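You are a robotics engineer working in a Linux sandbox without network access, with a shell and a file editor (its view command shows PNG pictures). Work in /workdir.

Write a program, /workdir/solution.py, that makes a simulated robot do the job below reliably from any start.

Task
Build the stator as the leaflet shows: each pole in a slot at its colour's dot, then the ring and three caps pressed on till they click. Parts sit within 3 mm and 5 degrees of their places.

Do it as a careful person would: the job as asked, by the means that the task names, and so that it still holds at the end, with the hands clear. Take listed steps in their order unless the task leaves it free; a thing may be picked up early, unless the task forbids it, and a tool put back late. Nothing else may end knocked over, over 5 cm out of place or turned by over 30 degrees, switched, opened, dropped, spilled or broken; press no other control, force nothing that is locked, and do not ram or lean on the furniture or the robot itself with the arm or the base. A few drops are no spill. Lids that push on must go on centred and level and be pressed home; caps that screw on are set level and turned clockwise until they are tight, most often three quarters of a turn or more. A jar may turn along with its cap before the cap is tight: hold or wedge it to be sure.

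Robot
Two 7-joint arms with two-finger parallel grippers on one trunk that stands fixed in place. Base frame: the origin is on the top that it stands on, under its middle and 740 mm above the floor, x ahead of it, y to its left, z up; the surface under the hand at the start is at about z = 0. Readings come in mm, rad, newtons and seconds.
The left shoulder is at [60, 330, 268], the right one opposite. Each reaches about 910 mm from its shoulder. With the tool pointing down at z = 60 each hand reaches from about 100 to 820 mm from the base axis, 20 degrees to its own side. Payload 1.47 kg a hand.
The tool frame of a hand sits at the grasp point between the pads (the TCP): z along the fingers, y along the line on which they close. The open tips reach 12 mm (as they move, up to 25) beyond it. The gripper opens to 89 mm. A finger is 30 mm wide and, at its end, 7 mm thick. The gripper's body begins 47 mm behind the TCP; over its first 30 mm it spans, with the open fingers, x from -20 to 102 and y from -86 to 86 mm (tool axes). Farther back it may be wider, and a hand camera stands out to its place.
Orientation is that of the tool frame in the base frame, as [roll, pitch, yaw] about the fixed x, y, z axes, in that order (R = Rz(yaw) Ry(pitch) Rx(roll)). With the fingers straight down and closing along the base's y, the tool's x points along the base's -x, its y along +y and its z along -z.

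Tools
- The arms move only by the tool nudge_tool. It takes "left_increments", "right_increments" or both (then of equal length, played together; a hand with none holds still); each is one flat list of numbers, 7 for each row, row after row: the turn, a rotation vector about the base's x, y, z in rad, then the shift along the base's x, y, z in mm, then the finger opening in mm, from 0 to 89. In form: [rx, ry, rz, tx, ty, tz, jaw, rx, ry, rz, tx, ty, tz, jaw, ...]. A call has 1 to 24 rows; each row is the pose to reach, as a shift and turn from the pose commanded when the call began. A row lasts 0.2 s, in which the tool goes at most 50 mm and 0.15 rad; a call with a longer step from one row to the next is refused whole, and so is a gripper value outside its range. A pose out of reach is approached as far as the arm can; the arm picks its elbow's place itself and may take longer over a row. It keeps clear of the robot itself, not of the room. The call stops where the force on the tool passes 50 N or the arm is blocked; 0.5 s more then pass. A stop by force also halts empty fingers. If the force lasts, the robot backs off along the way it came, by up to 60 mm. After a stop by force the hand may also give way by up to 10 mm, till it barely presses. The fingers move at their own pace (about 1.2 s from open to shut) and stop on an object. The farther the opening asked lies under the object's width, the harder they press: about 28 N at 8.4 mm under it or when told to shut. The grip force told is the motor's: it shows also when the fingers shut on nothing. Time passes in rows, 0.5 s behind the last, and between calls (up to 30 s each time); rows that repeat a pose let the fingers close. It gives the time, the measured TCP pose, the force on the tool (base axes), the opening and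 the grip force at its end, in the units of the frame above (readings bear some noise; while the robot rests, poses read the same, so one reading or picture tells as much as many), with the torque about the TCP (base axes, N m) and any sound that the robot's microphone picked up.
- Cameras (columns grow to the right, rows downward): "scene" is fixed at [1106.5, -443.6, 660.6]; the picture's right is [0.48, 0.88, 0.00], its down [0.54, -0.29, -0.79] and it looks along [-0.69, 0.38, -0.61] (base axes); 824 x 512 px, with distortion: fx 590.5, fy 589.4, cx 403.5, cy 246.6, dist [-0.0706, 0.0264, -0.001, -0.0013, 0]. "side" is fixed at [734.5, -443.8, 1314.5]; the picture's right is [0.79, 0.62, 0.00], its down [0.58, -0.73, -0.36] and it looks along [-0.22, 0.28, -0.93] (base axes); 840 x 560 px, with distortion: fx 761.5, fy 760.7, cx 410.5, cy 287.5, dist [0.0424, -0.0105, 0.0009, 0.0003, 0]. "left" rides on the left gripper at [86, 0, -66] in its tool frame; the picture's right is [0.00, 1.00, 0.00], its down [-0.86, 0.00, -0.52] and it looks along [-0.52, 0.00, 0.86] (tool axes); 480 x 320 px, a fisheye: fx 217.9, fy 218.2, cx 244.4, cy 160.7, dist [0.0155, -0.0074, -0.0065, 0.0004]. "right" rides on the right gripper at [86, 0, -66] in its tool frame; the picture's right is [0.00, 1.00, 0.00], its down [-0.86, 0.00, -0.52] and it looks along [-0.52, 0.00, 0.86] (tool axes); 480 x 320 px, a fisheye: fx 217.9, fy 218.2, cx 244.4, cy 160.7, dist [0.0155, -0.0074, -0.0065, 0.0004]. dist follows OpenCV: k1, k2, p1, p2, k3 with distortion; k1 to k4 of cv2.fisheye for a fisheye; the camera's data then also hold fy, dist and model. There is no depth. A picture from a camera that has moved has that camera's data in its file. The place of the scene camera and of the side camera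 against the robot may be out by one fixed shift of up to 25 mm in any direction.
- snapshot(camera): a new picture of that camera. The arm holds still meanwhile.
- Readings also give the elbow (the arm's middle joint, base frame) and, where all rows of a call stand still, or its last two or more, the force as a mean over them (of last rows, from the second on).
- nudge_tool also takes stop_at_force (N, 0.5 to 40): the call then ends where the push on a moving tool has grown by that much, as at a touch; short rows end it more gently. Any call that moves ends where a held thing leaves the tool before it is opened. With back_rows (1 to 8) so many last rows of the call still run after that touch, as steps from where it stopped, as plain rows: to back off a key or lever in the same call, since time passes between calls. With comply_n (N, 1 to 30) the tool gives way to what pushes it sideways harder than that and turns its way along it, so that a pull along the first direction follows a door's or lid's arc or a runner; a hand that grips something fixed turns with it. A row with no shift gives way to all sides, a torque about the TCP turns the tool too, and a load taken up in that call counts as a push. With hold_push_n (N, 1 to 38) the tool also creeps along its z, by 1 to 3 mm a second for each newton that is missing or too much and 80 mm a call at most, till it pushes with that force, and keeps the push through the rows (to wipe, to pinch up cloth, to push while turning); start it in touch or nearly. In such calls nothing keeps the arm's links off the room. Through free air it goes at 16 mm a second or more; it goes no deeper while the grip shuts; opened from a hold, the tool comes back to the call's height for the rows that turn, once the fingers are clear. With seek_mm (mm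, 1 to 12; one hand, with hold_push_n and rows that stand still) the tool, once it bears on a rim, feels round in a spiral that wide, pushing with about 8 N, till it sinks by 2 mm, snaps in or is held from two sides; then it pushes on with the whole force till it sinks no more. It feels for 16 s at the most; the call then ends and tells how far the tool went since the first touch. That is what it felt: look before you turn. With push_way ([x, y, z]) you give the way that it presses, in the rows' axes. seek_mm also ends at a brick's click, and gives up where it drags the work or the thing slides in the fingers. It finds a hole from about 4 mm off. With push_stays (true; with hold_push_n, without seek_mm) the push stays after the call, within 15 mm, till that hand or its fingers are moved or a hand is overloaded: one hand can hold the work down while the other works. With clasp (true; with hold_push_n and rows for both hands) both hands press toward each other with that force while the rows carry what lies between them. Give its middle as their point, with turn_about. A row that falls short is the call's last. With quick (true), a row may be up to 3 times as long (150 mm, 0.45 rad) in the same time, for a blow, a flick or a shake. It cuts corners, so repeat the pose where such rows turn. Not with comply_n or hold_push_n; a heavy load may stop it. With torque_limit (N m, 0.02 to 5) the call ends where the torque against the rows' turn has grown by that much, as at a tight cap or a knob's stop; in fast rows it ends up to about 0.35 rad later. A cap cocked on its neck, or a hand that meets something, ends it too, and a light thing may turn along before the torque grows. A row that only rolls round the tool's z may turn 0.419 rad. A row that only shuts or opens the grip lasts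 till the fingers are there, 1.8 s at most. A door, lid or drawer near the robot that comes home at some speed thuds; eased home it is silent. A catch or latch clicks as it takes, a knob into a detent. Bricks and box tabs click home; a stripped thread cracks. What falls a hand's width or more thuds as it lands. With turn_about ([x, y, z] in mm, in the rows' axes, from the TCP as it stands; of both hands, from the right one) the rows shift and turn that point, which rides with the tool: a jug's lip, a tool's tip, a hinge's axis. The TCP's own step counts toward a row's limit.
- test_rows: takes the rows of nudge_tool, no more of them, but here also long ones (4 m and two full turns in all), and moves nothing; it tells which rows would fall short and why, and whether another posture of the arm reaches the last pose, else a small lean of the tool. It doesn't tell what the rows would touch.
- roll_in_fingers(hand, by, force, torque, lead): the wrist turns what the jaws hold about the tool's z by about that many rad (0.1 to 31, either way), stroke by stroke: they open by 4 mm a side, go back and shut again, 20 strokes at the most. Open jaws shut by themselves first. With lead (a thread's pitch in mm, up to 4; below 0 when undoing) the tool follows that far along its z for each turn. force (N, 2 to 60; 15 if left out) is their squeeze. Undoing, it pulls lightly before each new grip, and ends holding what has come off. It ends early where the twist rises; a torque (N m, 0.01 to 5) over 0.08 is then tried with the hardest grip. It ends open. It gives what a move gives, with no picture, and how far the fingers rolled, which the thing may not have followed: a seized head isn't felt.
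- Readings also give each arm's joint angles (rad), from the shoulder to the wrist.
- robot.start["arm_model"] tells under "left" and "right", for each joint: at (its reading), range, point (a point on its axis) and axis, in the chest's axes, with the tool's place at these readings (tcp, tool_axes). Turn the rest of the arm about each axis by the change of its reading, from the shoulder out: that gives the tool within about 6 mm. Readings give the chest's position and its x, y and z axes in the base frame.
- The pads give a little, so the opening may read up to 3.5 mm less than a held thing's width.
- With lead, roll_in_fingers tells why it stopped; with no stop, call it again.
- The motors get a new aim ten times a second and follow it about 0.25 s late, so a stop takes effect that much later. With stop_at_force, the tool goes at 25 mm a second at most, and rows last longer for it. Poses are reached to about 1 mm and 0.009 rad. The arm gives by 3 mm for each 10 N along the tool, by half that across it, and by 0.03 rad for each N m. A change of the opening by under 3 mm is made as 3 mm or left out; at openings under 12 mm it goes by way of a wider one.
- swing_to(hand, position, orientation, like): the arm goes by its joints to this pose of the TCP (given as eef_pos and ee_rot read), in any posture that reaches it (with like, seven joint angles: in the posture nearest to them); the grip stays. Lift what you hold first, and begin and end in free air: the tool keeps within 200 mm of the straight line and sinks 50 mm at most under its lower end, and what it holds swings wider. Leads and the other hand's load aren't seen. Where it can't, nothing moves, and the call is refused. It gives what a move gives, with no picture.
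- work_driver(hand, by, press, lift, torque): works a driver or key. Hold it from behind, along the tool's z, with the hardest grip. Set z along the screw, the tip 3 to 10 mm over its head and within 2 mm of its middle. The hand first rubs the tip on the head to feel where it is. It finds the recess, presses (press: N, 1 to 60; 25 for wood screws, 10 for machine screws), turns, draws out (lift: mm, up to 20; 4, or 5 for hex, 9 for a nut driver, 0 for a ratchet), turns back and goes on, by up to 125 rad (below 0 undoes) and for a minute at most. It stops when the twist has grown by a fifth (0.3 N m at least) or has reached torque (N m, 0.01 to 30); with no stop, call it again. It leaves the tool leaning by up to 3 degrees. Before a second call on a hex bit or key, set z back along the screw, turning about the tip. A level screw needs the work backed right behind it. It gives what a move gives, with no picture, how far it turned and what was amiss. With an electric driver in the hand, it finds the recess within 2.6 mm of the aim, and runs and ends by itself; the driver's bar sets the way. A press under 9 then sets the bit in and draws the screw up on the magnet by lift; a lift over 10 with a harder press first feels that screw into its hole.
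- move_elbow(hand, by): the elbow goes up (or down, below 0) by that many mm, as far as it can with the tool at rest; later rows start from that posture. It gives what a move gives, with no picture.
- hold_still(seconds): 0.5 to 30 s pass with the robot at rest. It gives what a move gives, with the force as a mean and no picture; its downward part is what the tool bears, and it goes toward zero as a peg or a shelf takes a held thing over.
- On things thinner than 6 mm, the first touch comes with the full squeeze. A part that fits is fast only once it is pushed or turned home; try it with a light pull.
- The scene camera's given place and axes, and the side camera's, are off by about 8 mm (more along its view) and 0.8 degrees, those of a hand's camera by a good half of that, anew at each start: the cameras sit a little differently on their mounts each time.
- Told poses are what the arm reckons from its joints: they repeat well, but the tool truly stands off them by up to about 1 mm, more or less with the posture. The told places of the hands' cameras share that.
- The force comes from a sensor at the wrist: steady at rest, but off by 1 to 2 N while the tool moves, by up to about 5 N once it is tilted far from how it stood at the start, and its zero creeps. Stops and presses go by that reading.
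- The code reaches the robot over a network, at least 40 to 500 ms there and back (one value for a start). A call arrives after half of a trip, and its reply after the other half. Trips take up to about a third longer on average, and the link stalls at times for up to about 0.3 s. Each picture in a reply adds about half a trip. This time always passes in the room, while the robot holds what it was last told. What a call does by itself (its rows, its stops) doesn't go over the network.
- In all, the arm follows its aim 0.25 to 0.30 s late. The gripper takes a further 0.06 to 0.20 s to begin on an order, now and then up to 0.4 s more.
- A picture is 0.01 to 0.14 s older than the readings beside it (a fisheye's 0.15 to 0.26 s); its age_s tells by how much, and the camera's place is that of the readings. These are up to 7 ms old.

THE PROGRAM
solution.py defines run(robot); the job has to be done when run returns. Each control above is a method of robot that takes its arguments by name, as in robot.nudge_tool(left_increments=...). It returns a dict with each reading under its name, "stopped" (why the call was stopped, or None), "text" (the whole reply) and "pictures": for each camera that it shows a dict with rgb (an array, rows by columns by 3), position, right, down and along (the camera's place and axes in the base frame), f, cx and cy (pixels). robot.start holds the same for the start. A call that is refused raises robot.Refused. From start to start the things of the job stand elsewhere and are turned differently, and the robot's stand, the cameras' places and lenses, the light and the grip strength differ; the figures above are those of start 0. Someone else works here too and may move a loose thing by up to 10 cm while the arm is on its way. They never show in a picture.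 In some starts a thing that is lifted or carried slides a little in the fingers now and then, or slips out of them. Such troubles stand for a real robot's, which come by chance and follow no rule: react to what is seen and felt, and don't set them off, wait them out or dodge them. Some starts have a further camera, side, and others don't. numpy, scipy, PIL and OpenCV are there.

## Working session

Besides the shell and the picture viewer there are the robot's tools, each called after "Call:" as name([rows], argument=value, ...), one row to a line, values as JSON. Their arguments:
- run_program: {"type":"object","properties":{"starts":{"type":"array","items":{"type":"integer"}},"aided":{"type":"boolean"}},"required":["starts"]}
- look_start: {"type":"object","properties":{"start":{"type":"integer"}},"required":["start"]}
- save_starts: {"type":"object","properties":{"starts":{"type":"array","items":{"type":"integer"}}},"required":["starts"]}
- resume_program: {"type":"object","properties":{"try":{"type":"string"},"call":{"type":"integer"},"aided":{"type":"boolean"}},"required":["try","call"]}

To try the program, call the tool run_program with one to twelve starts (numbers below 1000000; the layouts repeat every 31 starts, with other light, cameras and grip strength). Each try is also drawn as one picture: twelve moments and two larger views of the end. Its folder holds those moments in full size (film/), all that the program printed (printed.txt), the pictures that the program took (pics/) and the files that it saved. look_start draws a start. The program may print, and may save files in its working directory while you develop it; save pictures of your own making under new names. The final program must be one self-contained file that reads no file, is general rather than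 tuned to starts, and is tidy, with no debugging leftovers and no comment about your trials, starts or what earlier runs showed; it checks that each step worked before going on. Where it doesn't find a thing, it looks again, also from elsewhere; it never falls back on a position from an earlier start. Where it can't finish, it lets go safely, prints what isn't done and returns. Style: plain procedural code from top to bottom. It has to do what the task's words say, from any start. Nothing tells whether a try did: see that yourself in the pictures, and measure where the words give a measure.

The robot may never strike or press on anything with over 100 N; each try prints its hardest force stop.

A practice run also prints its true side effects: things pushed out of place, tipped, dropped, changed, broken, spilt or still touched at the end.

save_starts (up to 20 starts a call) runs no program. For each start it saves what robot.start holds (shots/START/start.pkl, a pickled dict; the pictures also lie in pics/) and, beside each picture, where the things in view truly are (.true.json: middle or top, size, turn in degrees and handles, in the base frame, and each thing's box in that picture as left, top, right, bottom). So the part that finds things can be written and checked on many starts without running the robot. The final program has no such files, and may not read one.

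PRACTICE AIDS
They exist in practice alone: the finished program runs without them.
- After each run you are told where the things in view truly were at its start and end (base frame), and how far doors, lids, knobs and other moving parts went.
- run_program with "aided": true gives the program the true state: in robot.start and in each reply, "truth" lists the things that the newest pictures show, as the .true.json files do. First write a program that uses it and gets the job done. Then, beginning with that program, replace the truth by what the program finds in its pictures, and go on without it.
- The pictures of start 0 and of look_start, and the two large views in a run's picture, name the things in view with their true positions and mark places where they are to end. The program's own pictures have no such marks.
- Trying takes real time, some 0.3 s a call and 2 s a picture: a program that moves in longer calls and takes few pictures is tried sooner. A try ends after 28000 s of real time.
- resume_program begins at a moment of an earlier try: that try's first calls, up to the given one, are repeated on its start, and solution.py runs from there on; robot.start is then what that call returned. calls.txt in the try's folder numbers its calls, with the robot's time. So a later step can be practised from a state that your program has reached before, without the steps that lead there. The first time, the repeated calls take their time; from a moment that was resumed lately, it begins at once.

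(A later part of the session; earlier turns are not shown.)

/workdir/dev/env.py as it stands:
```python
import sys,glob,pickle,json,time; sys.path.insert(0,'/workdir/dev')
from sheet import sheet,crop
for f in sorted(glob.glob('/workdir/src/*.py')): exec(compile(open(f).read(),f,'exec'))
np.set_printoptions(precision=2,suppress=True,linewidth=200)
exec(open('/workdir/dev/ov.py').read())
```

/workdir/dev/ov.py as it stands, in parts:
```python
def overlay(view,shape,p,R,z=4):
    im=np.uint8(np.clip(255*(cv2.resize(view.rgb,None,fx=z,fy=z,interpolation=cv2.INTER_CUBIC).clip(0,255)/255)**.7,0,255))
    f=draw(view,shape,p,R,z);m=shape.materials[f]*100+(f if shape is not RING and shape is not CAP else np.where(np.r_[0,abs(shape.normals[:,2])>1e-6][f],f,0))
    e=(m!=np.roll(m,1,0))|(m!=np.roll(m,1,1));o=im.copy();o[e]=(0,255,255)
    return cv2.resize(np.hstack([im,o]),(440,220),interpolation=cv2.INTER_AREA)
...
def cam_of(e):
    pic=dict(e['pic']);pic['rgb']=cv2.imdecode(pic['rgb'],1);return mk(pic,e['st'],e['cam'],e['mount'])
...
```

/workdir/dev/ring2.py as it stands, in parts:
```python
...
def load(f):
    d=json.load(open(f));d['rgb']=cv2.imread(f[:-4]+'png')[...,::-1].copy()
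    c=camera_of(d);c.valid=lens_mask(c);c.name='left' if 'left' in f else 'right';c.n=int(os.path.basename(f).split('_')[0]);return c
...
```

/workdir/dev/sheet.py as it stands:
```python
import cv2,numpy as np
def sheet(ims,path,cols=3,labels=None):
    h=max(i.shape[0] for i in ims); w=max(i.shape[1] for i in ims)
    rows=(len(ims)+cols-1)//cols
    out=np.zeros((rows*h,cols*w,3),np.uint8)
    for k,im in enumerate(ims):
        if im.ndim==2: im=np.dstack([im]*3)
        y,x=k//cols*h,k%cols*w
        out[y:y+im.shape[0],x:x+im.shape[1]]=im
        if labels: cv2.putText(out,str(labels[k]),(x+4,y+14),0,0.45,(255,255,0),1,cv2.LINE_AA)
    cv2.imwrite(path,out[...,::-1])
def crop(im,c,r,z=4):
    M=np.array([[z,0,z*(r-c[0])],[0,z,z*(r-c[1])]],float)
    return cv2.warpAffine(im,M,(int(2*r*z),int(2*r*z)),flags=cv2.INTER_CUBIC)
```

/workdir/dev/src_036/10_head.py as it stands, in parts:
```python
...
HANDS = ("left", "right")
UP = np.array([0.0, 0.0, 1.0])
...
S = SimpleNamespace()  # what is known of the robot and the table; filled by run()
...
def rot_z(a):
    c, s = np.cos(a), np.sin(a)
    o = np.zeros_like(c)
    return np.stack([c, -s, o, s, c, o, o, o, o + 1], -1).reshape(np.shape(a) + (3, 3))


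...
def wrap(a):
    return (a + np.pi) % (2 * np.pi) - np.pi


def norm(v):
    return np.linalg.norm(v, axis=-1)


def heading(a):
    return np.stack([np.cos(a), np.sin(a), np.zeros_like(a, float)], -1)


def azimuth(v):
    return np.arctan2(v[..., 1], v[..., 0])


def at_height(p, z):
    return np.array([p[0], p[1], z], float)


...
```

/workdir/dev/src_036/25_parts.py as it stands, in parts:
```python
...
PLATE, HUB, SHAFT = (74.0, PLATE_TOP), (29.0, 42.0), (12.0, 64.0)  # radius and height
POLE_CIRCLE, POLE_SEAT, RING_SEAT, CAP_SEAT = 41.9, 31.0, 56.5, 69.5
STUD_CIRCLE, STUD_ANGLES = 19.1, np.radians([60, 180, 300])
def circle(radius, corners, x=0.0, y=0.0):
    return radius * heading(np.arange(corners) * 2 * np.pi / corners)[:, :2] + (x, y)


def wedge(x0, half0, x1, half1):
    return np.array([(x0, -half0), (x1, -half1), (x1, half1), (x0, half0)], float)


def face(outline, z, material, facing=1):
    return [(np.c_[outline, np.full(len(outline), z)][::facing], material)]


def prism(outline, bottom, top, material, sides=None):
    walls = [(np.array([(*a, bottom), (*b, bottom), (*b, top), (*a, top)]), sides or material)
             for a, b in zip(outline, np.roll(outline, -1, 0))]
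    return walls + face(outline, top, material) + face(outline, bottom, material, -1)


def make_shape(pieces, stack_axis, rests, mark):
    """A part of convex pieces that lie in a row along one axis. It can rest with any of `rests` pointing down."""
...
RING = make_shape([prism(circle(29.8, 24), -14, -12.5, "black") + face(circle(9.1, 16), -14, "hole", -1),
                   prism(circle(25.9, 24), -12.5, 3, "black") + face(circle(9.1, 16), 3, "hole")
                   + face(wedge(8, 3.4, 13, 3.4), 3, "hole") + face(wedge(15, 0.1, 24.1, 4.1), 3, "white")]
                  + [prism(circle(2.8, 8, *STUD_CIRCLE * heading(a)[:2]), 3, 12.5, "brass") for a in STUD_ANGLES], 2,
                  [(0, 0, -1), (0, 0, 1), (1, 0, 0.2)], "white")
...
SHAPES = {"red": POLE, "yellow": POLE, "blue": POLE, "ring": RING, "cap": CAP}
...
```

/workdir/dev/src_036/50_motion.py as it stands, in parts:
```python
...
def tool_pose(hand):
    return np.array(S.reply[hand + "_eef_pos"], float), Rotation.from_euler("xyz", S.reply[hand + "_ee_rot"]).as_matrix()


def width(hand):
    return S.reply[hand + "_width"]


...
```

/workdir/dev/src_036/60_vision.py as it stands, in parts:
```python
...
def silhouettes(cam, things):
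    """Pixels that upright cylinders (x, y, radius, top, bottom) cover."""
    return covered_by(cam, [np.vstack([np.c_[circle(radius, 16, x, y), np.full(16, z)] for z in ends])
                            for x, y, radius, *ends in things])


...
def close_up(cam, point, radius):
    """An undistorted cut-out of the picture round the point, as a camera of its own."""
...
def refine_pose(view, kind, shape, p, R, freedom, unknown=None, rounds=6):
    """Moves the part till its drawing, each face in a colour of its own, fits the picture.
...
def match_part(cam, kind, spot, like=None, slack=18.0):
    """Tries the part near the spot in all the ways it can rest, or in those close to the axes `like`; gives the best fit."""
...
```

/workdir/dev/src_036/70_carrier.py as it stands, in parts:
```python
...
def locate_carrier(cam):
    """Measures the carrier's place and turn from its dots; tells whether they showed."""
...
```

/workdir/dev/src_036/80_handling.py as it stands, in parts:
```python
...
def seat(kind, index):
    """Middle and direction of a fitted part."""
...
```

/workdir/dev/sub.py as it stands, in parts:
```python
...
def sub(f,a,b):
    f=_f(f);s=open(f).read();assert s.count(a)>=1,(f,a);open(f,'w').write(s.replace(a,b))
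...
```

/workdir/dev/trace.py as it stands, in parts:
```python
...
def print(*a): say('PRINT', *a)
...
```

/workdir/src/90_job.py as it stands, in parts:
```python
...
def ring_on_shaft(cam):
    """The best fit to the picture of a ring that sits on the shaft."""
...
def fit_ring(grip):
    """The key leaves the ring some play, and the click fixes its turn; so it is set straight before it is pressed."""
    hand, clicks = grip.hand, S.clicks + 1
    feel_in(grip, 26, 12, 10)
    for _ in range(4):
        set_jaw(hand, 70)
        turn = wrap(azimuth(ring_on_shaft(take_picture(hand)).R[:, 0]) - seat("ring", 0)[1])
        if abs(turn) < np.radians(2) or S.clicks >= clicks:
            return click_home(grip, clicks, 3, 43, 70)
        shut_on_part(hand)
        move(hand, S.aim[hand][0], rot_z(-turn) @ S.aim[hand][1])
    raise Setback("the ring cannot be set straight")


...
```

```bash
cd /workdir && cat > dev/ring5.py <<'E'
exec(open('dev/env.py').read())
D=pickle.load(open('dev/shaft.pkl','rb'))
S.held=dict.fromkeys(HANDS);S.jaw=dict.fromkeys(HANDS,89.);S.calibrated=list(HANDS)
import re
def prep(run,e,ring,car):
    cam=cam_of(e)
    S.centre=at_height(car['centre'],0);S.yaw=np.radians(car['yaw']-90);S.dot_colours=np.zeros((9,3));S.key=0
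    return cam
if __name__=='__main__':
  ims=[];lab=[];E=[]
  for run,e,ring,car in D:
    cam=prep(run,e,ring,car);low=cam.origin[2]<170
    f=ring_on_shaft(cam);a=np.degrees(azimuth(f.R[:,0]))+90
    err=(a-ring['yaw']+180)%360-180;rel=np.degrees(wrap(azimuth(f.R[:,0])-seat('ring',0)[1]))
    print(run[5:],e['n'],'low' if low else 'high',f'err {err:.1f} rel {rel:.1f} true {ring["yaw"]-car["yaw"]} carrier err {(np.degrees(S.yaw)+90-car["yaw"]+180)%360-180:.1f}',f.p-S.centre,f'{f.misfit:.2f}',flush=True);E.append((low,err))
    if low:
        v=close_up(cam,f.p,RING.radius+5);ims.append(overlay(v,RING,f.p,f.R));lab.append(f'{run[5:]} {err:.1f}')
  E=np.array(E)
  for l in (1,0): print(l,E[E[:,0]==l,1].mean(),E[E[:,0]==l,1].std(),abs(E[E[:,0]==l,1]).max())
  sheet(ims,'view/a.png',4,lab)
E
time python dev/ring5.py
```

```text
021_start13 421 low err 1.5 rel 0.9 true -1.0 carrier err -0.4 [ 0.29 -0.06 58.44] 0.12
021_start18 495 low err -0.5 rel -0.4 true 0.0 carrier err -0.1 [ 0.14 -0.67 58.35] 0.14
021_start19 407 low err -2.2 rel -0.9 true 1.0 carrier err -0.4 [-0.06  0.72 58.42] 0.18
021_start23 418 low err -0.5 rel 0.5 true 1.0 carrier err -0.0 [ 0.29  0.66 58.07] 0.13
021_start27 405 low err -0.2 rel -0.7 true 0.0 carrier err 0.5 [ 0.05 -0.29 58.52] 0.17
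021_start29 607 low err 0.1 rel -0.0 true 0.0 carrier err 0.2 [ 0.62 -0.02 58.42] 0.20
021_start3 513 low err 1.3 rel 0.8 true -1.0 carrier err -0.4 [-0.12  0.34 58.87] 0.21
021_start3 844 high err -1.8 rel -2.2 true -1.0 carrier err -0.6 [-1.2  -0.7  55.66] 0.12
021_start3 847 high err -1.0 rel -1.5 true -1.0 carrier err -0.5 [ 1.01 -1.12 55.85] 0.12
021_start3 850 high err 0.3 rel -0.2 true -1.0 carrier err -0.5 [ 0.63  0.5  56.65] 0.13
021_start3 853 high err 0.3 rel -0.1 true -1.0 carrier err -0.6 [-0.16  0.36 57.27] 0.11
021_start3 1056 high err -2.6 rel -2.8 true 0.0 carrier err 0.2 [-0.7  -0.33 56.42] 0.14
021_start3 1060 high err -0.5 rel -0.7 true 0.0 carrier err 0.2 [ 1.15 -0.68 55.74] 0.11
021_start3 1065 high err -0.2 rel -0.4 true 0.0 carrier err 0.1 [ 0.33  0.58 57.03] 0.11
021_start4 409 low err 1.4 rel 0.3 true -1.0 carrier err 0.1 [ 0.7   0.07 58.46] 0.09
021_start5 491 low err -1.8 rel -5.3 true -3.0 carrier err 0.4 [ 0.02  0.53 58.42] 0.23
021_start5 495 low err -1.3 rel 0.3 true 2.0 carrier err 0.4 [ 0.08  0.45 58.49] 0.24
021_start6 464 low err 0.3 rel 0.7 true 0.0 carrier err -0.4 [ 0.47  0.33 58.03] 0.17
021_start8 416 low err 0.8 rel 0.8 true 0.0 carrier err 0.0 [-0.85  0.53 57.83] 0.13
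025_start0 407 low err -0.5 rel 0.0 true 1.0 carrier err 0.4 [-0.04 -0.72 57.79] 0.27
025_start17 428 low err 0.2 rel 4.2 true 4.0 carrier err -0.1 [-0.04  0.23 58.77] 0.14
025_start17 432 low err 1.3 rel 0.4 true -1.0 carrier err -0.1 [-0.02  0.11 58.65] 0.13
025_start23 407 low err -1.3 rel -1.4 true 0.0 carrier err 0.1 [-0.85 -0.34 57.78] 0.22
025_start27 460 low err -0.5 rel -0.4 true 0.0 carrier err -0.1 [ 0.11  0.02 58.34] 0.15
025_start3 461 low err 0.9 rel 0.8 true 0.0 carrier err 0.1 [ 0.14  0.48 58.87] 0.19
025_start7 414 low err 1.7 rel 1.8 true 0.0 carrier err -0.1 [-0.4   0.48 58.93] 0.12
027_start11 1106 low err -2.1 rel 0.7 true 3.0 carrier err 0.2 [-0.47 -0.46 59.08] 0.13
027_start11 1146 high err -0.1 rel 2.8 true 2.0 carrier err -0.9 [-1.4  -0.   56.06] 0.25
027_start11 1149 high err -1.2 rel 1.6 true 2.0 carrier err -0.8 [-0.16 -0.38 57.49] 0.24
027_start11 1155 high err -1.4 rel 1.0 true 2.0 carrier err -0.4 [ 0.3   0.45 57.49] 0.17
027_start11 1160 high err -1.5 rel 1.2 true 2.0 carrier err -0.7 [-0.61  1.16 56.  ] 0.20
027_start11 1177 high err -0.0 rel 2.9 true 2.0 carrier err -0.9 [-0.11  0.27 57.58] 0.19
027_start11 1228 high err 0.5 rel 3.3 true 2.0 carrier err -0.8 [-1.5   0.16 55.86] 0.24
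027_start11 1234 high err -1.8 rel 0.9 true 2.0 carrier err -0.8 [-0.5  -0.33 57.64] 0.28
027_start9 743 low err 2.1 rel 1.9 true 0.0 carrier err 0.2 [-0.78 -0.47 59.39] 0.14
027_start9 747 low err 2.6 rel 0.4 true -2.0 carrier err 0.2 [-0.69 -0.62 59.36] 0.14
027_start9 812 high err -0.6 rel -2.9 true -2.0 carrier err 0.3 [-0.   -0.07 57.7 ] 0.25
027_start9 815 high err -0.2 rel -2.2 true -2.0 carrier err 0.0 [ 0.37 -1.02 56.84] 0.32
027_start9 821 high err 0.3 rel -2.0 true -2.0 carrier err 0.3 [ 0.91 -0.13 56.92] 0.30
027_start9 826 high err 1.4 rel -0.8 true -2.0 carrier err 0.2 [-0.49  1.36 55.62] 0.17
027_start9 847 high err -1.1 rel -3.4 true -2.0 carrier err 0.3 [-1.   -0.34 56.31] 0.11
027_start9 932 high err 0.9 rel -1.3 true -2.0 carrier err 0.2 [-0.65 -0.77 57.13] 0.30
031_start12 905 high err 0.8 rel 1.0 true 0.0 carrier err -0.2 [-1.2  -0.23 58.45] 0.17
031_start12 910 high err 0.5 rel 0.7 true 0.0 carrier err -0.3 [-0.04 -0.89 57.86] 0.11
031_start12 917 high err -1.5 rel -1.2 true 0.0 carrier err -0.3 [ 0.06 -0.27 58.62] 0.12
031_start12 924 high err -0.8 rel -0.6 true 0.0 carrier err -0.2 [-0.29 -1.09 60.31] 0.11
031_start12 930 high err -1.4 rel -1.1 true 0.0 carrier err -0.3 [-0.83 -1.44 60.9 ] 0.13
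031_start12 1150 high err 0.7 rel 0.9 true 0.0 carrier err -0.2 [-0.26  0.15 59.66] 0.16
031_start12 1160 high err 0.9 rel 1.2 true 0.0 carrier err -0.3 [ 0.03 -0.74 57.79] 0.11
031_start12 1164 high err -1.8 rel -1.5 true 0.0 carrier err -0.2 [ 0.01 -0.13 58.53] 0.12
031_start5 1073 high err 1.7 rel 4.8 true 3.0 carrier err -0.1 [ 0.17  1.09 59.47] 0.13
031_start5 1076 high err 1.1 rel 4.2 true 3.0 carrier err -0.1 [-0.12  0.66 59.34] 0.10
031_start5 1092 high err 0.8 rel 3.6 true 3.0 carrier err 0.2 [-0.09  0.95 58.81] 0.09
031_start5 1096 high err 0.3 rel 3.1 true 3.0 carrier err 0.1 [-0.69  0.99 58.2 ] 0.14
031_start5 1099 high err -1.2 rel 1.7 true 3.0 carrier err 0.2 [ 0.51 -0.86 60.61] 0.14
031_start5 1456 high err 2.0 rel 5.1 true 3.0 carrier err -0.1 [-0.03  1.18 59.11] 0.15
031_start5 1459 high err 1.3 rel 4.4 true 3.0 carrier err -0.1 [-0.09  0.48 59.1 ] 0.09
031_start5 1474 high err 1.0 rel 3.9 true 3.0 carrier err 0.1 [-0.13  1.08 58.69] 0.10
032_start9 453 high err -0.1 rel 0.7 true 1.0 carrier err 0.2 [-1.54 -0.12 56.84] 0.07
032_start9 456 high err -1.4 rel -0.2 true 1.0 carrier err -0.1 [ 0.47 -1.01 56.69] 0.10
032_start9 462 high err 0.4 rel 1.5 true 1.0 carrier err -0.1 [-0.15  0.44 57.82] 0.08
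032_start9 466 high err 1.1 rel 2.1 true 1.0 carrier err 0.0 [-0.95  1.82 56.91] 0.12
032_start9 506 low err 1.3 rel 1.3 true 0.0 carrier err 0.1 [ 0.3   0.26 58.54] 0.14
035_start20 677 low err 2.4 rel 1.9 true 0.0 carrier err 0.5 [-0.09  0.7  58.93] 0.15
035_start26 555 low err 1.7 rel 0.3 true -1.0 carrier err 0.4 [-0.24  1.05 57.79] 0.15
035_start4 533 low err 2.2 rel 2.5 true 0.0 carrier err -0.2 [ 0.04  0.24 58.9 ] 0.15
035_start4 537 low err 1.9 rel 0.1 true -2.0 carrier err -0.2 [-0.07  0.07 58.87] 0.15
1 0.47137334743914355 1.406316622967586 2.5569097195455868
0 -0.14927169622213726 1.1220180587675073 2.621614347330734
real	1m26.849s
user	1m25.544s
sys	0m3.136s
```

View /workdir/view/a.png

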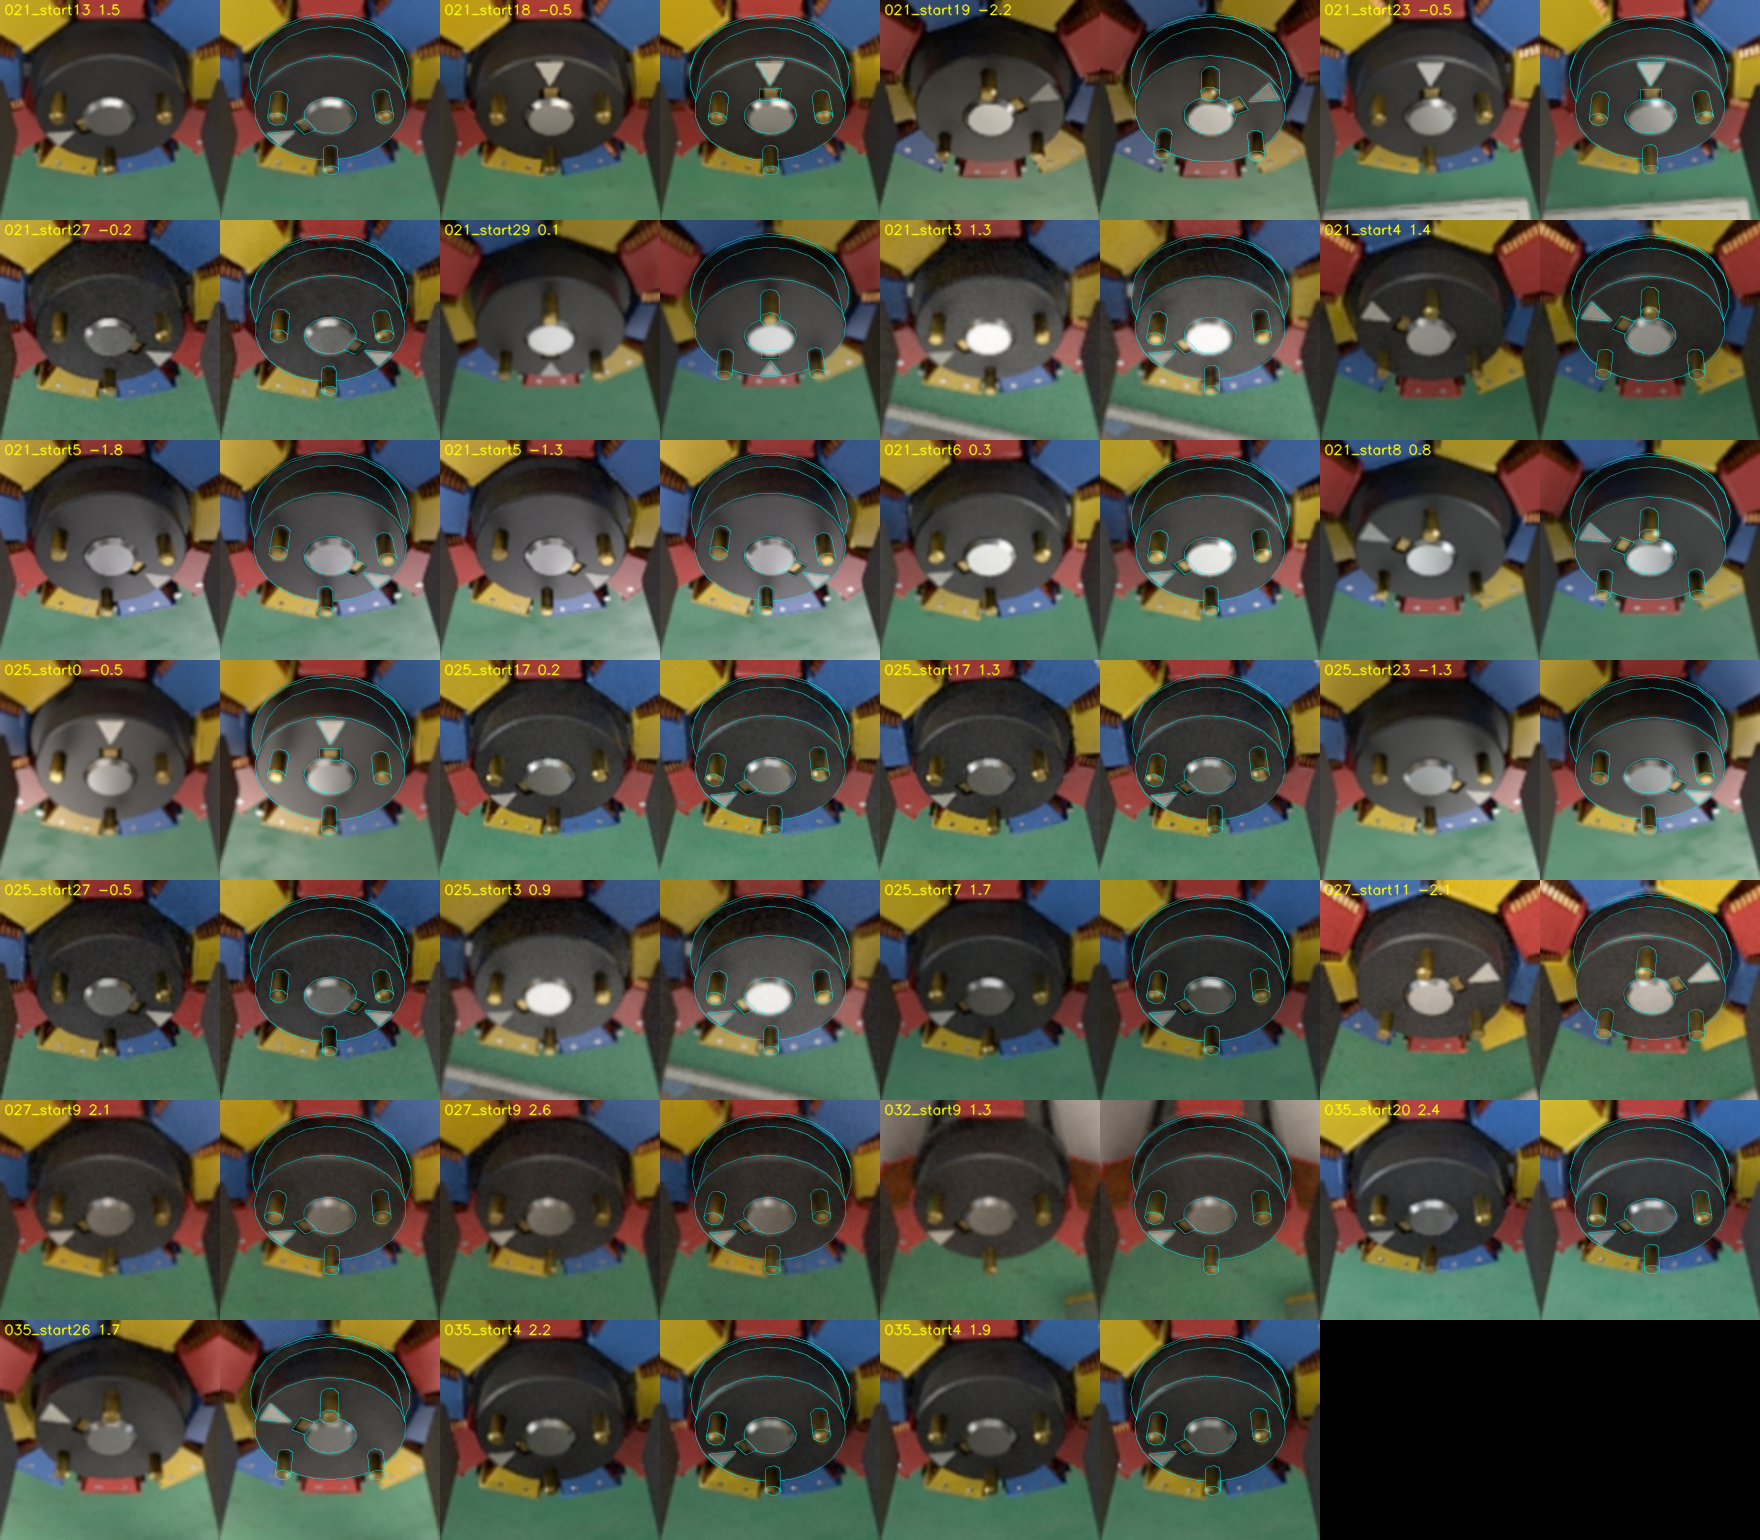

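```bash
cd /workdir && nproc && cat > dev/ring6.py <<'E'
import os;os.environ['OMP_NUM_THREADS']='1';os.environ['OPENBLAS_NUM_THREADS']='1'
src=open('dev/ring5.py').read().split("if __name__")[0];exec(src)
cv2.setNumThreads(1)
from multiprocessing import Pool
def model(az=3,top=3,st=12.5,sc=19.1,sr=2.8,a0=15,a1=24.1,aw=4.1,r=25.9):
    return make_shape([prism(circle(29.8, 24), -14, -12.5, "black") + face(circle(9.1, 16), -14, "hole", -1),
                   prism(circle(r, 24), -12.5, top, "black") + face(circle(9.1, 16), top, "hole")
                   + face(wedge(8, 3.4, 13, 3.4), top, "hole") + face(wedge(a0, 0.1, a1, aw), az, "white")]
                  + [prism(circle(sr, 8, *sc * heading(a)[:2]), top, st, "brass") for a in STUD_ANGLES], 2,
                  [(0, 0, -1), (0, 0, 1), (1, 0, 0.2)], "white")
V=[]
for run,e,ring,car in D:
    cam=prep(run,e,ring,car)
    if cam.origin[2]>170 and len(sys.argv)<3: continue
    locate_carrier(cam);p,angle=seat('ring',0)
    cam.valid &= ~silhouettes(cam, [(*p[:2], SHAFT[0] + 1, SHAFT[1], RING_SEAT)])
    V.append((close_up(cam,p,RING.radius+5),p,angle,np.radians(ring['yaw']-90),azimuth(cam.origin-p),cam.origin[2]<170))
def one(kw):
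    shape=model(**kw);E=[];M=[];A=[];Z=[];Lo=[]
    for view,p,angle,true,side,low in V:
        f=refine_pose(view,'ring',shape,p+1.5*UP,rot_z(true),np.diag([1.5,1.5,1.5,0,0,1])[[0,1,2,5]],rounds=12)
        E.append(np.degrees(wrap(azimuth(f.R[:,0])-true)));M.append(f.misfit);A.append(np.sin(true-side));Z.append(f.p[2]);Lo.append(low)
    E=np.array(E);A=np.array(A);Lo=np.array(Lo);s=str(kw)
    for l in (Lo,~Lo):
        if l.any():
            k=E[l]@A[l]/(A[l]@A[l]);s+=f' | rms {np.sqrt((E[l]**2).mean()):.2f} max {abs(E[l]).max():.1f} slope {k:.2f} rest {np.sqrt(((E-k*A)[l]**2).mean()):.2f} misfit {np.mean(np.array(M)[l]):.4f} z {np.mean(np.array(Z)[l]):.2f}'
    return s
with Pool(os.cpu_count()) as P:
    for s in P.imap(one,eval(sys.argv[1])): print(s,flush=True)
E
time python dev/ring6.py '[{},dict(az=3.5),dict(az=4),dict(st=12),dict(st=13),dict(st=13.5),dict(top=3.5,az=3.5),dict(top=2.5),dict(sc=19.5),dict(sc=18.7),dict(sr=2.5),dict(a0=15.5),dict(a0=14.5),dict(a1=23.6),dict(a1=24.6),dict(r=25.5),dict(r=26.3)]'
```

```text
2
{} | rms 1.42 max 2.6 slope 1.63 rest 0.64 misfit 0.1622 z 58.53
{'az': 3.5} | rms 0.81 max 1.6 slope 0.75 rest 0.56 misfit 0.1589 z 58.55
{'az': 4} | rms 0.62 max 1.4 slope -0.26 rest 0.58 misfit 0.1565 z 58.47
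{'st': 12} | rms 1.41 max 2.5 slope 1.63 rest 0.61 misfit 0.1624 z 58.58
{'st': 13} | rms 1.52 max 2.8 slope 1.73 rest 0.71 misfit 0.1627 z 58.45
{'st': 13.5} | rms 1.76 max 3.2 slope 2.02 rest 0.79 misfit 0.1653 z 58.36
{'top': 3.5, 'az': 3.5} | rms 1.23 max 2.0 slope 1.40 rest 0.57 misfit 0.1636 z 57.90
{'top': 2.5} | rms 1.07 max 2.1 slope 1.09 rest 0.65 misfit 0.1594 z 59.19
{'sc': 19.5} | rms 1.45 max 2.5 slope 1.66 rest 0.66 misfit 0.1621 z 58.49
{'sc': 18.7} | rms 1.41 max 2.6 slope 1.63 rest 0.62 misfit 0.1641 z 58.62
{'sr': 2.5} | rms 1.39 max 2.4 slope 1.61 rest 0.60 misfit 0.1608 z 58.53
{'a0': 15.5} | rms 1.43 max 2.6 slope 1.67 rest 0.59 misfit 0.1620 z 58.51
{'a0': 14.5} | rms 1.36 max 2.6 slope 1.55 rest 0.63 misfit 0.1628 z 58.55
{'a1': 23.6} | rms 1.30 max 2.3 slope 1.47 rest 0.61 misfit 0.1647 z 58.57
{'a1': 24.6} | rms 1.48 max 2.6 slope 1.73 rest 0.61 misfit 0.1627 z 58.58
{'r': 25.5} | rms 1.19 max 2.2 slope 1.30 rest 0.61 misfit 0.1653 z 59.18
{'r': 26.3} | rms 1.63 max 2.7 slope 1.92 rest 0.65 misfit 0.1635 z 57.92
real	3m12.226s
user	5m40.948s
sys	0m5.285s
```

```bash
cd /workdir && time python dev/ring6.py '[{},dict(az=3.8),dict(az=4),dict(az=4.3),dict(az=3.8,a0=14.7,a1=23.9),dict(az=4,a0=14.5,a1=23.6),dict(az=4,top=3.3),dict(az=4,sr=2.5)]' all; cat dev/bench.py | head -50
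```

```text
{} | rms 1.42 max 2.6 slope 1.63 rest 0.64 misfit 0.1622 z 58.53 | rms 1.12 max 2.6 slope 0.99 rest 0.86 misfit 0.1572 z 57.87
{'az': 3.8} | rms 0.59 max 1.3 slope 0.15 rest 0.57 misfit 0.1568 z 58.50 | rms 0.84 max 2.1 slope -0.09 rest 0.83 misfit 0.1539 z 57.75
{'az': 4} | rms 0.62 max 1.4 slope -0.26 rest 0.58 misfit 0.1565 z 58.47 | rms 0.86 max 2.0 slope -0.32 rest 0.82 misfit 0.1542 z 57.70
{'az': 4.3} | rms 0.89 max 2.0 slope -0.81 rest 0.63 misfit 0.1571 z 58.39 | rms 1.08 max 2.6 slope -0.85 rest 0.89 misfit 0.1556 z 57.72
{'az': 3.8, 'a0': 14.7, 'a1': 23.9} | rms 0.57 max 1.1 slope 0.09 rest 0.57 misfit 0.1584 z 58.54 | rms 0.86 max 2.1 slope -0.07 rest 0.86 misfit 0.1562 z 57.95
{'az': 4, 'a0': 14.5, 'a1': 23.6} | rms 0.65 max 1.4 slope -0.35 rest 0.59 misfit 0.1610 z 58.57 | rms 0.89 max 2.2 slope -0.33 rest 0.86 misfit 0.1589 z 58.00
{'az': 4, 'top': 3.3} | rms 0.58 max 1.1 slope 0.18 rest 0.56 misfit 0.1579 z 58.09 | rms 0.86 max 2.1 slope -0.12 rest 0.85 misfit 0.1576 z 57.53
{'az': 4, 'sr': 2.5} | rms 0.55 max 1.1 slope -0.17 rest 0.54 misfit 0.1547 z 58.45 | rms 0.81 max 1.9 slope -0.27 rest 0.78 misfit 0.1544 z 57.64
exec(open('dev/env.py').read())
def prepare(run):
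    L=setup(run);e=L[20];S.reply=dict(e['st']);S.resting={h:resting_postures(h) for h in HANDS}
    for h in HANDS:
        q=S.resting[h];S.reply[h+'_joint angles']=q[np.argmin(effort(h,q,q)+abs(q[:,0]))]
    car=[t for e in L for t in (e['truth'] or []) if 'carrier' in t['name']][0];S.centre=at_height(car['centre'],0);S.yaw=np.radians(car['yaw']-90);return L
def make(kind,rest,xy,yaw):
    part=SimpleNamespace(kind=kind);sh=SHAPES[kind];part.p,part.R=resting(sh,sh.rests[rest],xy,yaw);part.things=obstacles();return part
class Done(Exception): pass
def pick_up(grip,part): S.grip=grip;raise Done
def attempt(part,places):
    t0=time.process_time()
    g=plan_fitting(part,places) if part.R[2,2]>0.7 else None
    if g: return 'fit',g,time.process_time()-t0
    try: rearrange(part,places)
    except Done: return 'move',S.grip,time.process_time()-t0
    except Setback: return 'NONE',None,time.process_time()-t0
def show(r,part):
    g=r[1];R=g and part.R@g.hold.R.T
    return f'{r[0]} {r[2]:.1f}s'+(f' {g.hand} cost {g.cost:.1f} yaw {np.degrees(azimuth(R[:,0])):.0f} tilt {np.degrees(np.arcsin(R[2,0])):.0f}>{np.degrees(getattr(g,"tilt",0)):.0f} open {g.opening:.0f}' if g else '')
real	2m33.661s
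user	4m36.134s
sys	0m4.357s
```

```bash
cd /workdir && ls dev | tail -40 | tr '\n' ' '; grep -l rings.pkl dev/*.py; cat src/85_strays.py
```

```text
t33.py t34.py t35.py t36.py t37.py t38.py t39.py t4.py t40.py t41.py t42.py t43.py t5.py t50.py t51.py t52.py t53.py t54.py t55.py t56.py t57.py t58.py t59.py t6.py t60.py t61.py t62.py t63.py t64.py t65.py t7.py t70.py t71.py t72.py t73.py t74.py t8.py t9.py trace.py yaws.pkl dev/t70.py
dev/t71.py
dev/t72.py
dev/t74.py
# ---------------------------------------------------------------- parts that have fallen on the stator

def signs_of(cam, kind):
    """How much each pixel speaks for a part of this kind that does not belong to the stator."""
    rgb, mat = cv2.GaussianBlur(np.float32(cam.rgb), (0, 0), 0.6), mat_mask(cam.rgb)
    masks, light = colour_masks(rgb), rgb.mean(2) / np.median(rgb[mat].mean(1))
    plain = ~(mat | masks["red"] | masks["yellow"] | masks["blue"]) & cam.valid
    fitted = [(*cylinder(kind, seat(kind, index)[0]), seat(kind, index)[0][2] - HALF_HEIGHT.get(kind, 18))
              for other, index in S.fitted if other == kind]
    shaft, poles = (*S.centre[:2], SHAFT[0] + 2, SHAFT[1], HUB[1]), POLE_SEAT + 17
    tops = silhouettes(cam, [(*S.centre[:2], POLE_CIRCLE + 12, poles)])
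    if kind == "ring":
        return (plain & (light < 0.75)) * np.where(silhouettes(cam, [(*S.centre[:2], *HUB, poles)]), 0.5, 1.0)
    if kind == "cap":
        weight = np.where(silhouettes(cam, [(*S.centre[:2], *PLATE)]) & ~tops, 0.1, 1.0)
        return (plain & (light > 1.3) & ~silhouettes(cam, fitted + [shaft])) * weight
    dots = [(*(S.centre + DOT_CIRCLE * heading(angle))[:2], DOT_RADIUS + 2.5, PLATE_TOP) for angle in slot_angles(S.yaw)]
    return masks[kind] & cam.valid & ~silhouettes(cam, fitted + dots + [shaft] * (kind == "yellow"))


def find_stray(cams, kind):
    """The point over the carrier where the views agree best on such a part, and how strongly."""
    across = np.arange(-90, 91, 2.5)
    points = S.centre + np.stack(np.meshgrid(across, across, np.arange(15, 90, 4), indexing="ij"), -1).reshape(len(across) ** 2, -1, 3)
    votes = np.mean([np.sqrt(look_up(cam, cv2.GaussianBlur(np.float32(signs_of(cam, kind)), (0, 0), 0.4 * SHAPES[kind].radius), points))
                     for cam in cams], 0) * (norm((points - S.centre)[..., :2]) < 90) * 0.87 ** failures(kind, points, 15)
    return points.reshape(-1, 3)[np.argmax(votes)], votes.max()


def stator_heights(points):
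    """Height of the stator's top at the points."""
    outlines = [np.c_[circle(radius, 24), np.full(24, top)] for radius, top in (PLATE, HUB, SHAFT)]
    for kind, index in S.fitted:
        p, angle = seat(kind, index)
        outlines += np.split(p - S.centre + SHAPES[kind].corners @ rot_z(angle).T, SHAPES[kind].cuts[1:-1])
    heights = np.zeros((401, 401), np.float32)
    for outline in sorted(outlines, key=lambda outline: outline[:, 2].max()):
        cv2.fillConvexPoly(heights, np.int32(np.round(outline[:, :2])) + 200, float(outline[:, 2].max()))
    x, y, _ = np.moveaxis(np.int32(np.round(points - S.centre)) + 200, -1, 0)
    return cv2.dilate(heights, disc(1))[y, x]


def plan_pinch(kind, p):
    """A grip from above on a part at p that lies any way, as deep as the stator lets the fingers go and shut."""
    radius, narrowest, openings = {"cap": (8, 8, (40, 30)), "ring": (22, 44, (89, 78))}.get(kind, (18, 16, (68, 56, 46)))
    yaw, along = np.reshape(np.meshgrid(np.radians(np.arange(0, 360, 15)), np.arange(-26, 27, 2)), (2, -1))
    middles, options = p + along[:, None] * heading(yaw), []
    for opening in openings:
        swept = np.array([(x, side * y, 0) for x in np.linspace(-15.5, 15.5, 12) for side in (-1, 1)
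                          for y in np.arange(narrowest / 2, opening / 2 + 10, 2)])
        tips = np.maximum(stator_heights(middles[:, None] + swept @ np.swapaxes(rot_z(yaw), 1, 2)).max(1) + 2, p[2] - 16)
        overlap = radius - np.hypot(np.maximum(abs(along) - 13, 0), np.maximum(tips - p[2] + 3, 0))
        cost = radius - overlap + abs(along) / 6 + (openings[0] - opening) / 4 + 4 * S.random.random(len(yaw))
        options += [(cost[k], at_height(middles[k], tips[k] + 25), pointing_down(yaw[k]), opening) for k in np.argsort(cost)[:20]]
    grips = []
    for cost, place, R, opening in options:
        for hand in S.calibrated:
            q, reach = station(hand, place, R, opening)
            grips.append(SimpleNamespace(cost=cost + reach / 2, hand=hand, q=q, p=place, R=R, opening=opening))
    return min(grips, key=lambda grip: grip.cost)


def look_at_stator():
    """Pictures of the stator from all sides."""
    cams = []
    for yaw in np.radians(np.arange(0, 360, 90)) + S.random.random():
        try:
            cams.append(look_at(S.centre, S.calibrated, sides=(yaw,)))
        except Setback as setback:
            print(f"No look from that side: {setback}.")
            continue
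        locate_carrier(cams[-1])
        note_parts(cams[-1])
    if len(cams) < 2:
        raise Setback("the stator cannot be seen")
    return cams


def look_for_stray(kind, sure):
    """The place of such a part on the stator, if any; `sure` if it is nowhere else."""
    cams = look_at_stator()
    p, votes = find_stray(cams, kind)
    if kind == "ring" and votes < 0.63:  # on the shaft it hardly stands out against the hub, which is black too
        fits = [ring_on_shaft(cam) for cam in cams]
        return np.mean([fit.p for fit in fits], 0) if np.median([fit.misfit for fit in fits]) < 0.25 else None
    return p if votes > (0.15 if sure else 0.55 if kind == "cap" else 0.38) else None


def go_over_slot(kind, index):
    """Brings a hand over the slot, ready to close along it; gives the hand, its axes and its picture from there."""
    middle, angle = seat(kind, index)
    options = [(*station(hand, middle + 38 * UP, R, 48), hand, R)
               for hand in S.calibrated for R in (pointing_down(angle + side * np.pi / 2) for side in (-1, 1))]
    q, cost, hand, R = min(options, key=lambda option: option[1])
    if not np.isfinite(cost):
        raise Setback("no hand reaches the slot")
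    set_jaw(hand, 60)
    travel(hand, q)
    move_exactly(hand, middle + 80 * UP, R, stop_at_force=4)
    cam = take_picture(hand)
    locate_carrier(cam)
    return hand, rot_z(seat(kind, index)[1] - angle) @ R, cam


def finish_fallen_pole(kind, index):
    """Presses home a pole that has fallen right into its slot, pins up; tells whether it had."""
    hand, _, cam = go_over_slot(kind, index)
    middle, angle = seat(kind, index)
    if wrong_end(close_up(cam, middle, POLE.radius + 5), middle, rot_z(angle)):
        return False
    push_home(hand, middle - 2.5 * heading(angle) + 17.1 * UP, 0, (15, 28))
    return True


def take_off_stator(kind, p, places):
    """Pinches the part that lies at p on the stator and puts it on the mat."""
    grip = plan_pinch(kind, p)
    hand = grip.hand
    if not np.isfinite(grip.cost):
        raise Setback("no hand reaches the part on the stator")
    set_jaw(hand, grip.opening)
    travel(hand, grip.q)
    move_exactly(hand, at_height(grip.p, 125), grip.R)
    if move(hand, grip.p, step=4, stop_at_force=4):  # the tips will reach farther as they shut
        move(hand, S.aim[hand][0] + (26 - tip_reach(grip.opening)) * UP)
    shut_on_part(hand, giving_way=True)
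    at, R = tool_pose(hand)
    S.held[hand] = SimpleNamespace(kind=kind, p=(p - at) @ R, R=R.T, width=width(hand))
    if move(hand, S.aim[hand][0] + 40 * UP, step=3, stop_at_force=5):
        S.held[hand] = None
        set_jaw(hand, grip.opening)
        raise Setback("the part on the stator does not come free")
    clear_hands(places)


def recover(kind, places):
    """Deals with a part that may have fallen on the stator; gives its place if it could be fitted where it fell."""
    sure, S.stator_looks = not S.stator_looks, (S.stator_looks - 1) % 4
    if sure:  # what would not be taken from the mat gets another chance after this
        S.in_vain = [(other, place) for other, place in S.in_vain if not on_workplace(place)]
    p, slot = look_for_stray(kind, sure), None
    if p is not None:
        if kind in COLOURS and p[2] > 40 and failures(kind, p, 15) % 3 < 2:
            slot = next((index for index in places if norm((p - seat(kind, index)[0])[:2]) < 17), None)
        S.in_vain.append((kind, p))
        if slot is None or not finish_fallen_pole(kind, slot):
            slot = None
            take_off_stator(kind, p, places)
        S.in_vain = [(other, place) for other, place in S.in_vain if on_workplace(place)]
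    S.stator_looks = 0
    return slot
```

```bash
cd /workdir && cat dev/t70.py dev/t74.py
```

```text
exec(open('dev/env.py').read())
import re,os
S.held=dict.fromkeys(HANDS);S.jaw=dict.fromkeys(HANDS,89.);S.in_vain=[]
out=[]
for run in sorted(glob.glob('runs/0[23]*')):
    if not os.path.exists(run+'/trace.txt'): continue
    T=open(run+'/trace.txt').read().split('\n')
    idx=[i for i,l in enumerate(T) if 'find_stray -> ring' in l or ('find_stray -> blue' in l and run[5:8]=='031')]
    if not idx: continue
    L=pickle.load(open(run+'/log.pkl','rb'));byn={e['n']:e for e in L};st=pickle.load(open(run+'/states.pkl','rb'))
    if not st: continue
    for i in idx[:6]+idx[-2:]*(len(idx)>8):
        n=int(T[i].split()[0]);ls=[];j=i-1
        while len(ls)<4 and j>0 and n-int(T[j].split()[0])<70:
            if 'locate_carrier' in T[j]: ls.append(T[j])
            j-=1
        m=re.search(r'\[(.*?), (.*?)\] (\S+)',ls[0]);d=pickle.loads(st[max(k for k in st if k<=n)])[0]
        es=[byn[int(l.split()[0])] for l in ls]
        ring=[t for t in es[0]['truth'] if 'ring' in t['name']]
        out.append(dict(run=run,n=n,pose=[float(x) for x in m.groups()],fitted=d['fitted'],key=d['key'],es=es,ring=ring,dots=d['dot_colours']))
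        print(run,n,len(d['fitted']),len(es),[((np.array(t['centre'])-at_height(out[-1]['pose'],0)).round().tolist(),t['tilt']) for t in ring])
pickle.dump(out,open('dev/rings.pkl','wb'))
exec(open('dev/env.py').read())
S.held=dict.fromkeys(HANDS);S.jaw=dict.fromkeys(HANDS,89.);S.in_vain=[];S.calibrated=list(HANDS)
def truth_err(e):
    T=e['truth'];c=[t for t in T if 'carrier' in t['name']][0];out={}
    for i in range(9):
        p,a=seat('red',i)
        for t in T:
            if 'pole' in t['name'] and norm(p-t['centre'])<4: out[i]=(t['yaw']-c['yaw']-30+20)%40-20
    return out
D=pickle.load(open('dev/rings.pkl','rb'))
for k in [0,3,8,11,15,16,18,19,23,24,27]:
    d=D[k];S.fitted,S.key,S.centre,S.yaw,S.dot_colours=d['fitted'],d['key'],at_height(d['pose'],0),np.radians(d['pose'][2]),d['dots']
    M=[]
    for e in d['es']:
        cam=cam_of(e);locate_carrier(cam);row=[]
        for i in range(9):
            p,a=seat('red',i);s=find_pins(close_up(cam,p,POLE.radius+5),p,rot_z(a),3.5);row.append(np.nan if s is None else s[1])
        M.append(row)
    te=truth_err(d['es'][0]);print(d['run'],d['n']);print(np.array(M).round(1));print('  deg',(np.degrees(np.nanmedian(M,0)/23)).round(1),'\n true',[te.get(i) for i in range(9)])
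```

```bash
cd /workdir && cat > dev/ring7.py <<'E'
import os;os.environ['OMP_NUM_THREADS']='1';os.environ['OPENBLAS_NUM_THREADS']='1'
exec(open('dev/env.py').read());cv2.setNumThreads(1)
from multiprocessing import Pool
exec('def model'+open('dev/ring6.py').read().split('def model')[1].split('V=[]')[0])
S.held=dict.fromkeys(HANDS);S.jaw=dict.fromkeys(HANDS,89.);S.calibrated=list(HANDS)
def leaflet_mask(cam): return np.zeros(cam.rgb.shape[:2],bool)
def one(run):
    try: L=pickle.load(open(run+'/log.pkl','rb'))
    except Exception: return []
    out=[]
    for e in L:
        if not isinstance(e,dict) or 'mount' not in e or not e['truth'] or e['cam'] not in HANDS or not e['mount'][e['cam']].any(): continue
        ring=[t for t in e['truth'] if 'ring' in t['name']]
        if not ring or ring[0]['centre'][2]>32 or len(out)>=4: continue
        S.reply=e['st'];p,R=tool_pose(e['cam']);r=ring[0]
        if norm((p-r['centre'])[:2])>15 or p[2]>170 or width(e['cam'])<60: continue
        cam=cam_of(e);row=[]
        for sh in (model(),model(az=3.9,sr=2.6)):
            SHAPES['ring']=sh;f=match_part(cam,'ring',np.array(r['centre'])+(3,-2,0))
            row.append(None if f is None else (norm((f.p-r['centre'])[:2]),(np.degrees(azimuth(f.R[:,0]))+90-r['yaw']+180)%360-180,f.R[2,2],f.misfit))
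        out.append((run,e['n'],r['tilt'],row))
    return out
with Pool(2) as P: R=sum(P.map(one,sorted(glob.glob('runs/0[23]*'))),[])
for run,n,t,row in R:
    if None in row or t>10 or abs(row[0][1])>5 or abs(row[1][1])>5: print(run,n,t,[None if r is None else np.round(r,2).tolist() for r in row])
A=np.array([row for _,_,t,row in R if None not in row and t<10]);print(len(R),len(A));print('rms',np.sqrt((A**2).mean(0)),'\nmax',abs(A).max(0))
E
time python dev/ring7.py
```

```text
runs/031_start5 4391 180 [[0.72, -3.88, -1.0, 0.15], [0.72, -3.88, -1.0, 0.15]]
85 84
rms [[1.09 0.58 1.   0.12]
 [1.06 0.48 1.   0.12]] 
max [[2.23 1.26 1.   0.32]
 [2.1  1.26 1.   0.32]]
real	7m36.304s
user	11m35.071s
sys	1m51.570s
```

```bash
cd /workdir && python - <<'E'
exec(open('dev/sub.py').read())
sub('src/25_parts.py','face(wedge(15, 0.1, 24.1, 4.1), 3, "white")','face(wedge(15, 0.1, 24.1, 4.1), 3.9, "white")')
sub('src/25_parts.py','prism(circle(2.8, 8, *STUD_CIRCLE','prism(circle(2.6, 8, *STUD_CIRCLE')
sub('src/90_job.py','abs(turn) < np.radians(2) or','abs(turn) < np.radians(1.5) or')
E
diff -r src dev/src_036; dev/build.sh
```

```text
diff -r src/25_parts.py dev/src_036/25_parts.py
60,61c60,61
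<                    + face(wedge(8, 3.4, 13, 3.4), 3, "hole") + face(wedge(15, 0.1, 24.1, 4.1), 3.9, "white")]
<                   + [prism(circle(2.6, 8, *STUD_CIRCLE * heading(a)[:2]), 3, 12.5, "brass") for a in STUD_ANGLES], 2,
---
>                    + face(wedge(8, 3.4, 13, 3.4), 3, "hole") + face(wedge(15, 0.1, 24.1, 4.1), 3, "white")]
>                   + [prism(circle(2.8, 8, *STUD_CIRCLE * heading(a)[:2]), 3, 12.5, "brass") for a in STUD_ANGLES], 2,
diff -r src/90_job.py dev/src_036/90_job.py
146c146
<         if abs(turn) < np.radians(1.5) or S.clicks >= clicks:
---
>         if abs(turn) < np.radians(2) or S.clicks >= clicks:
1948 lines
```

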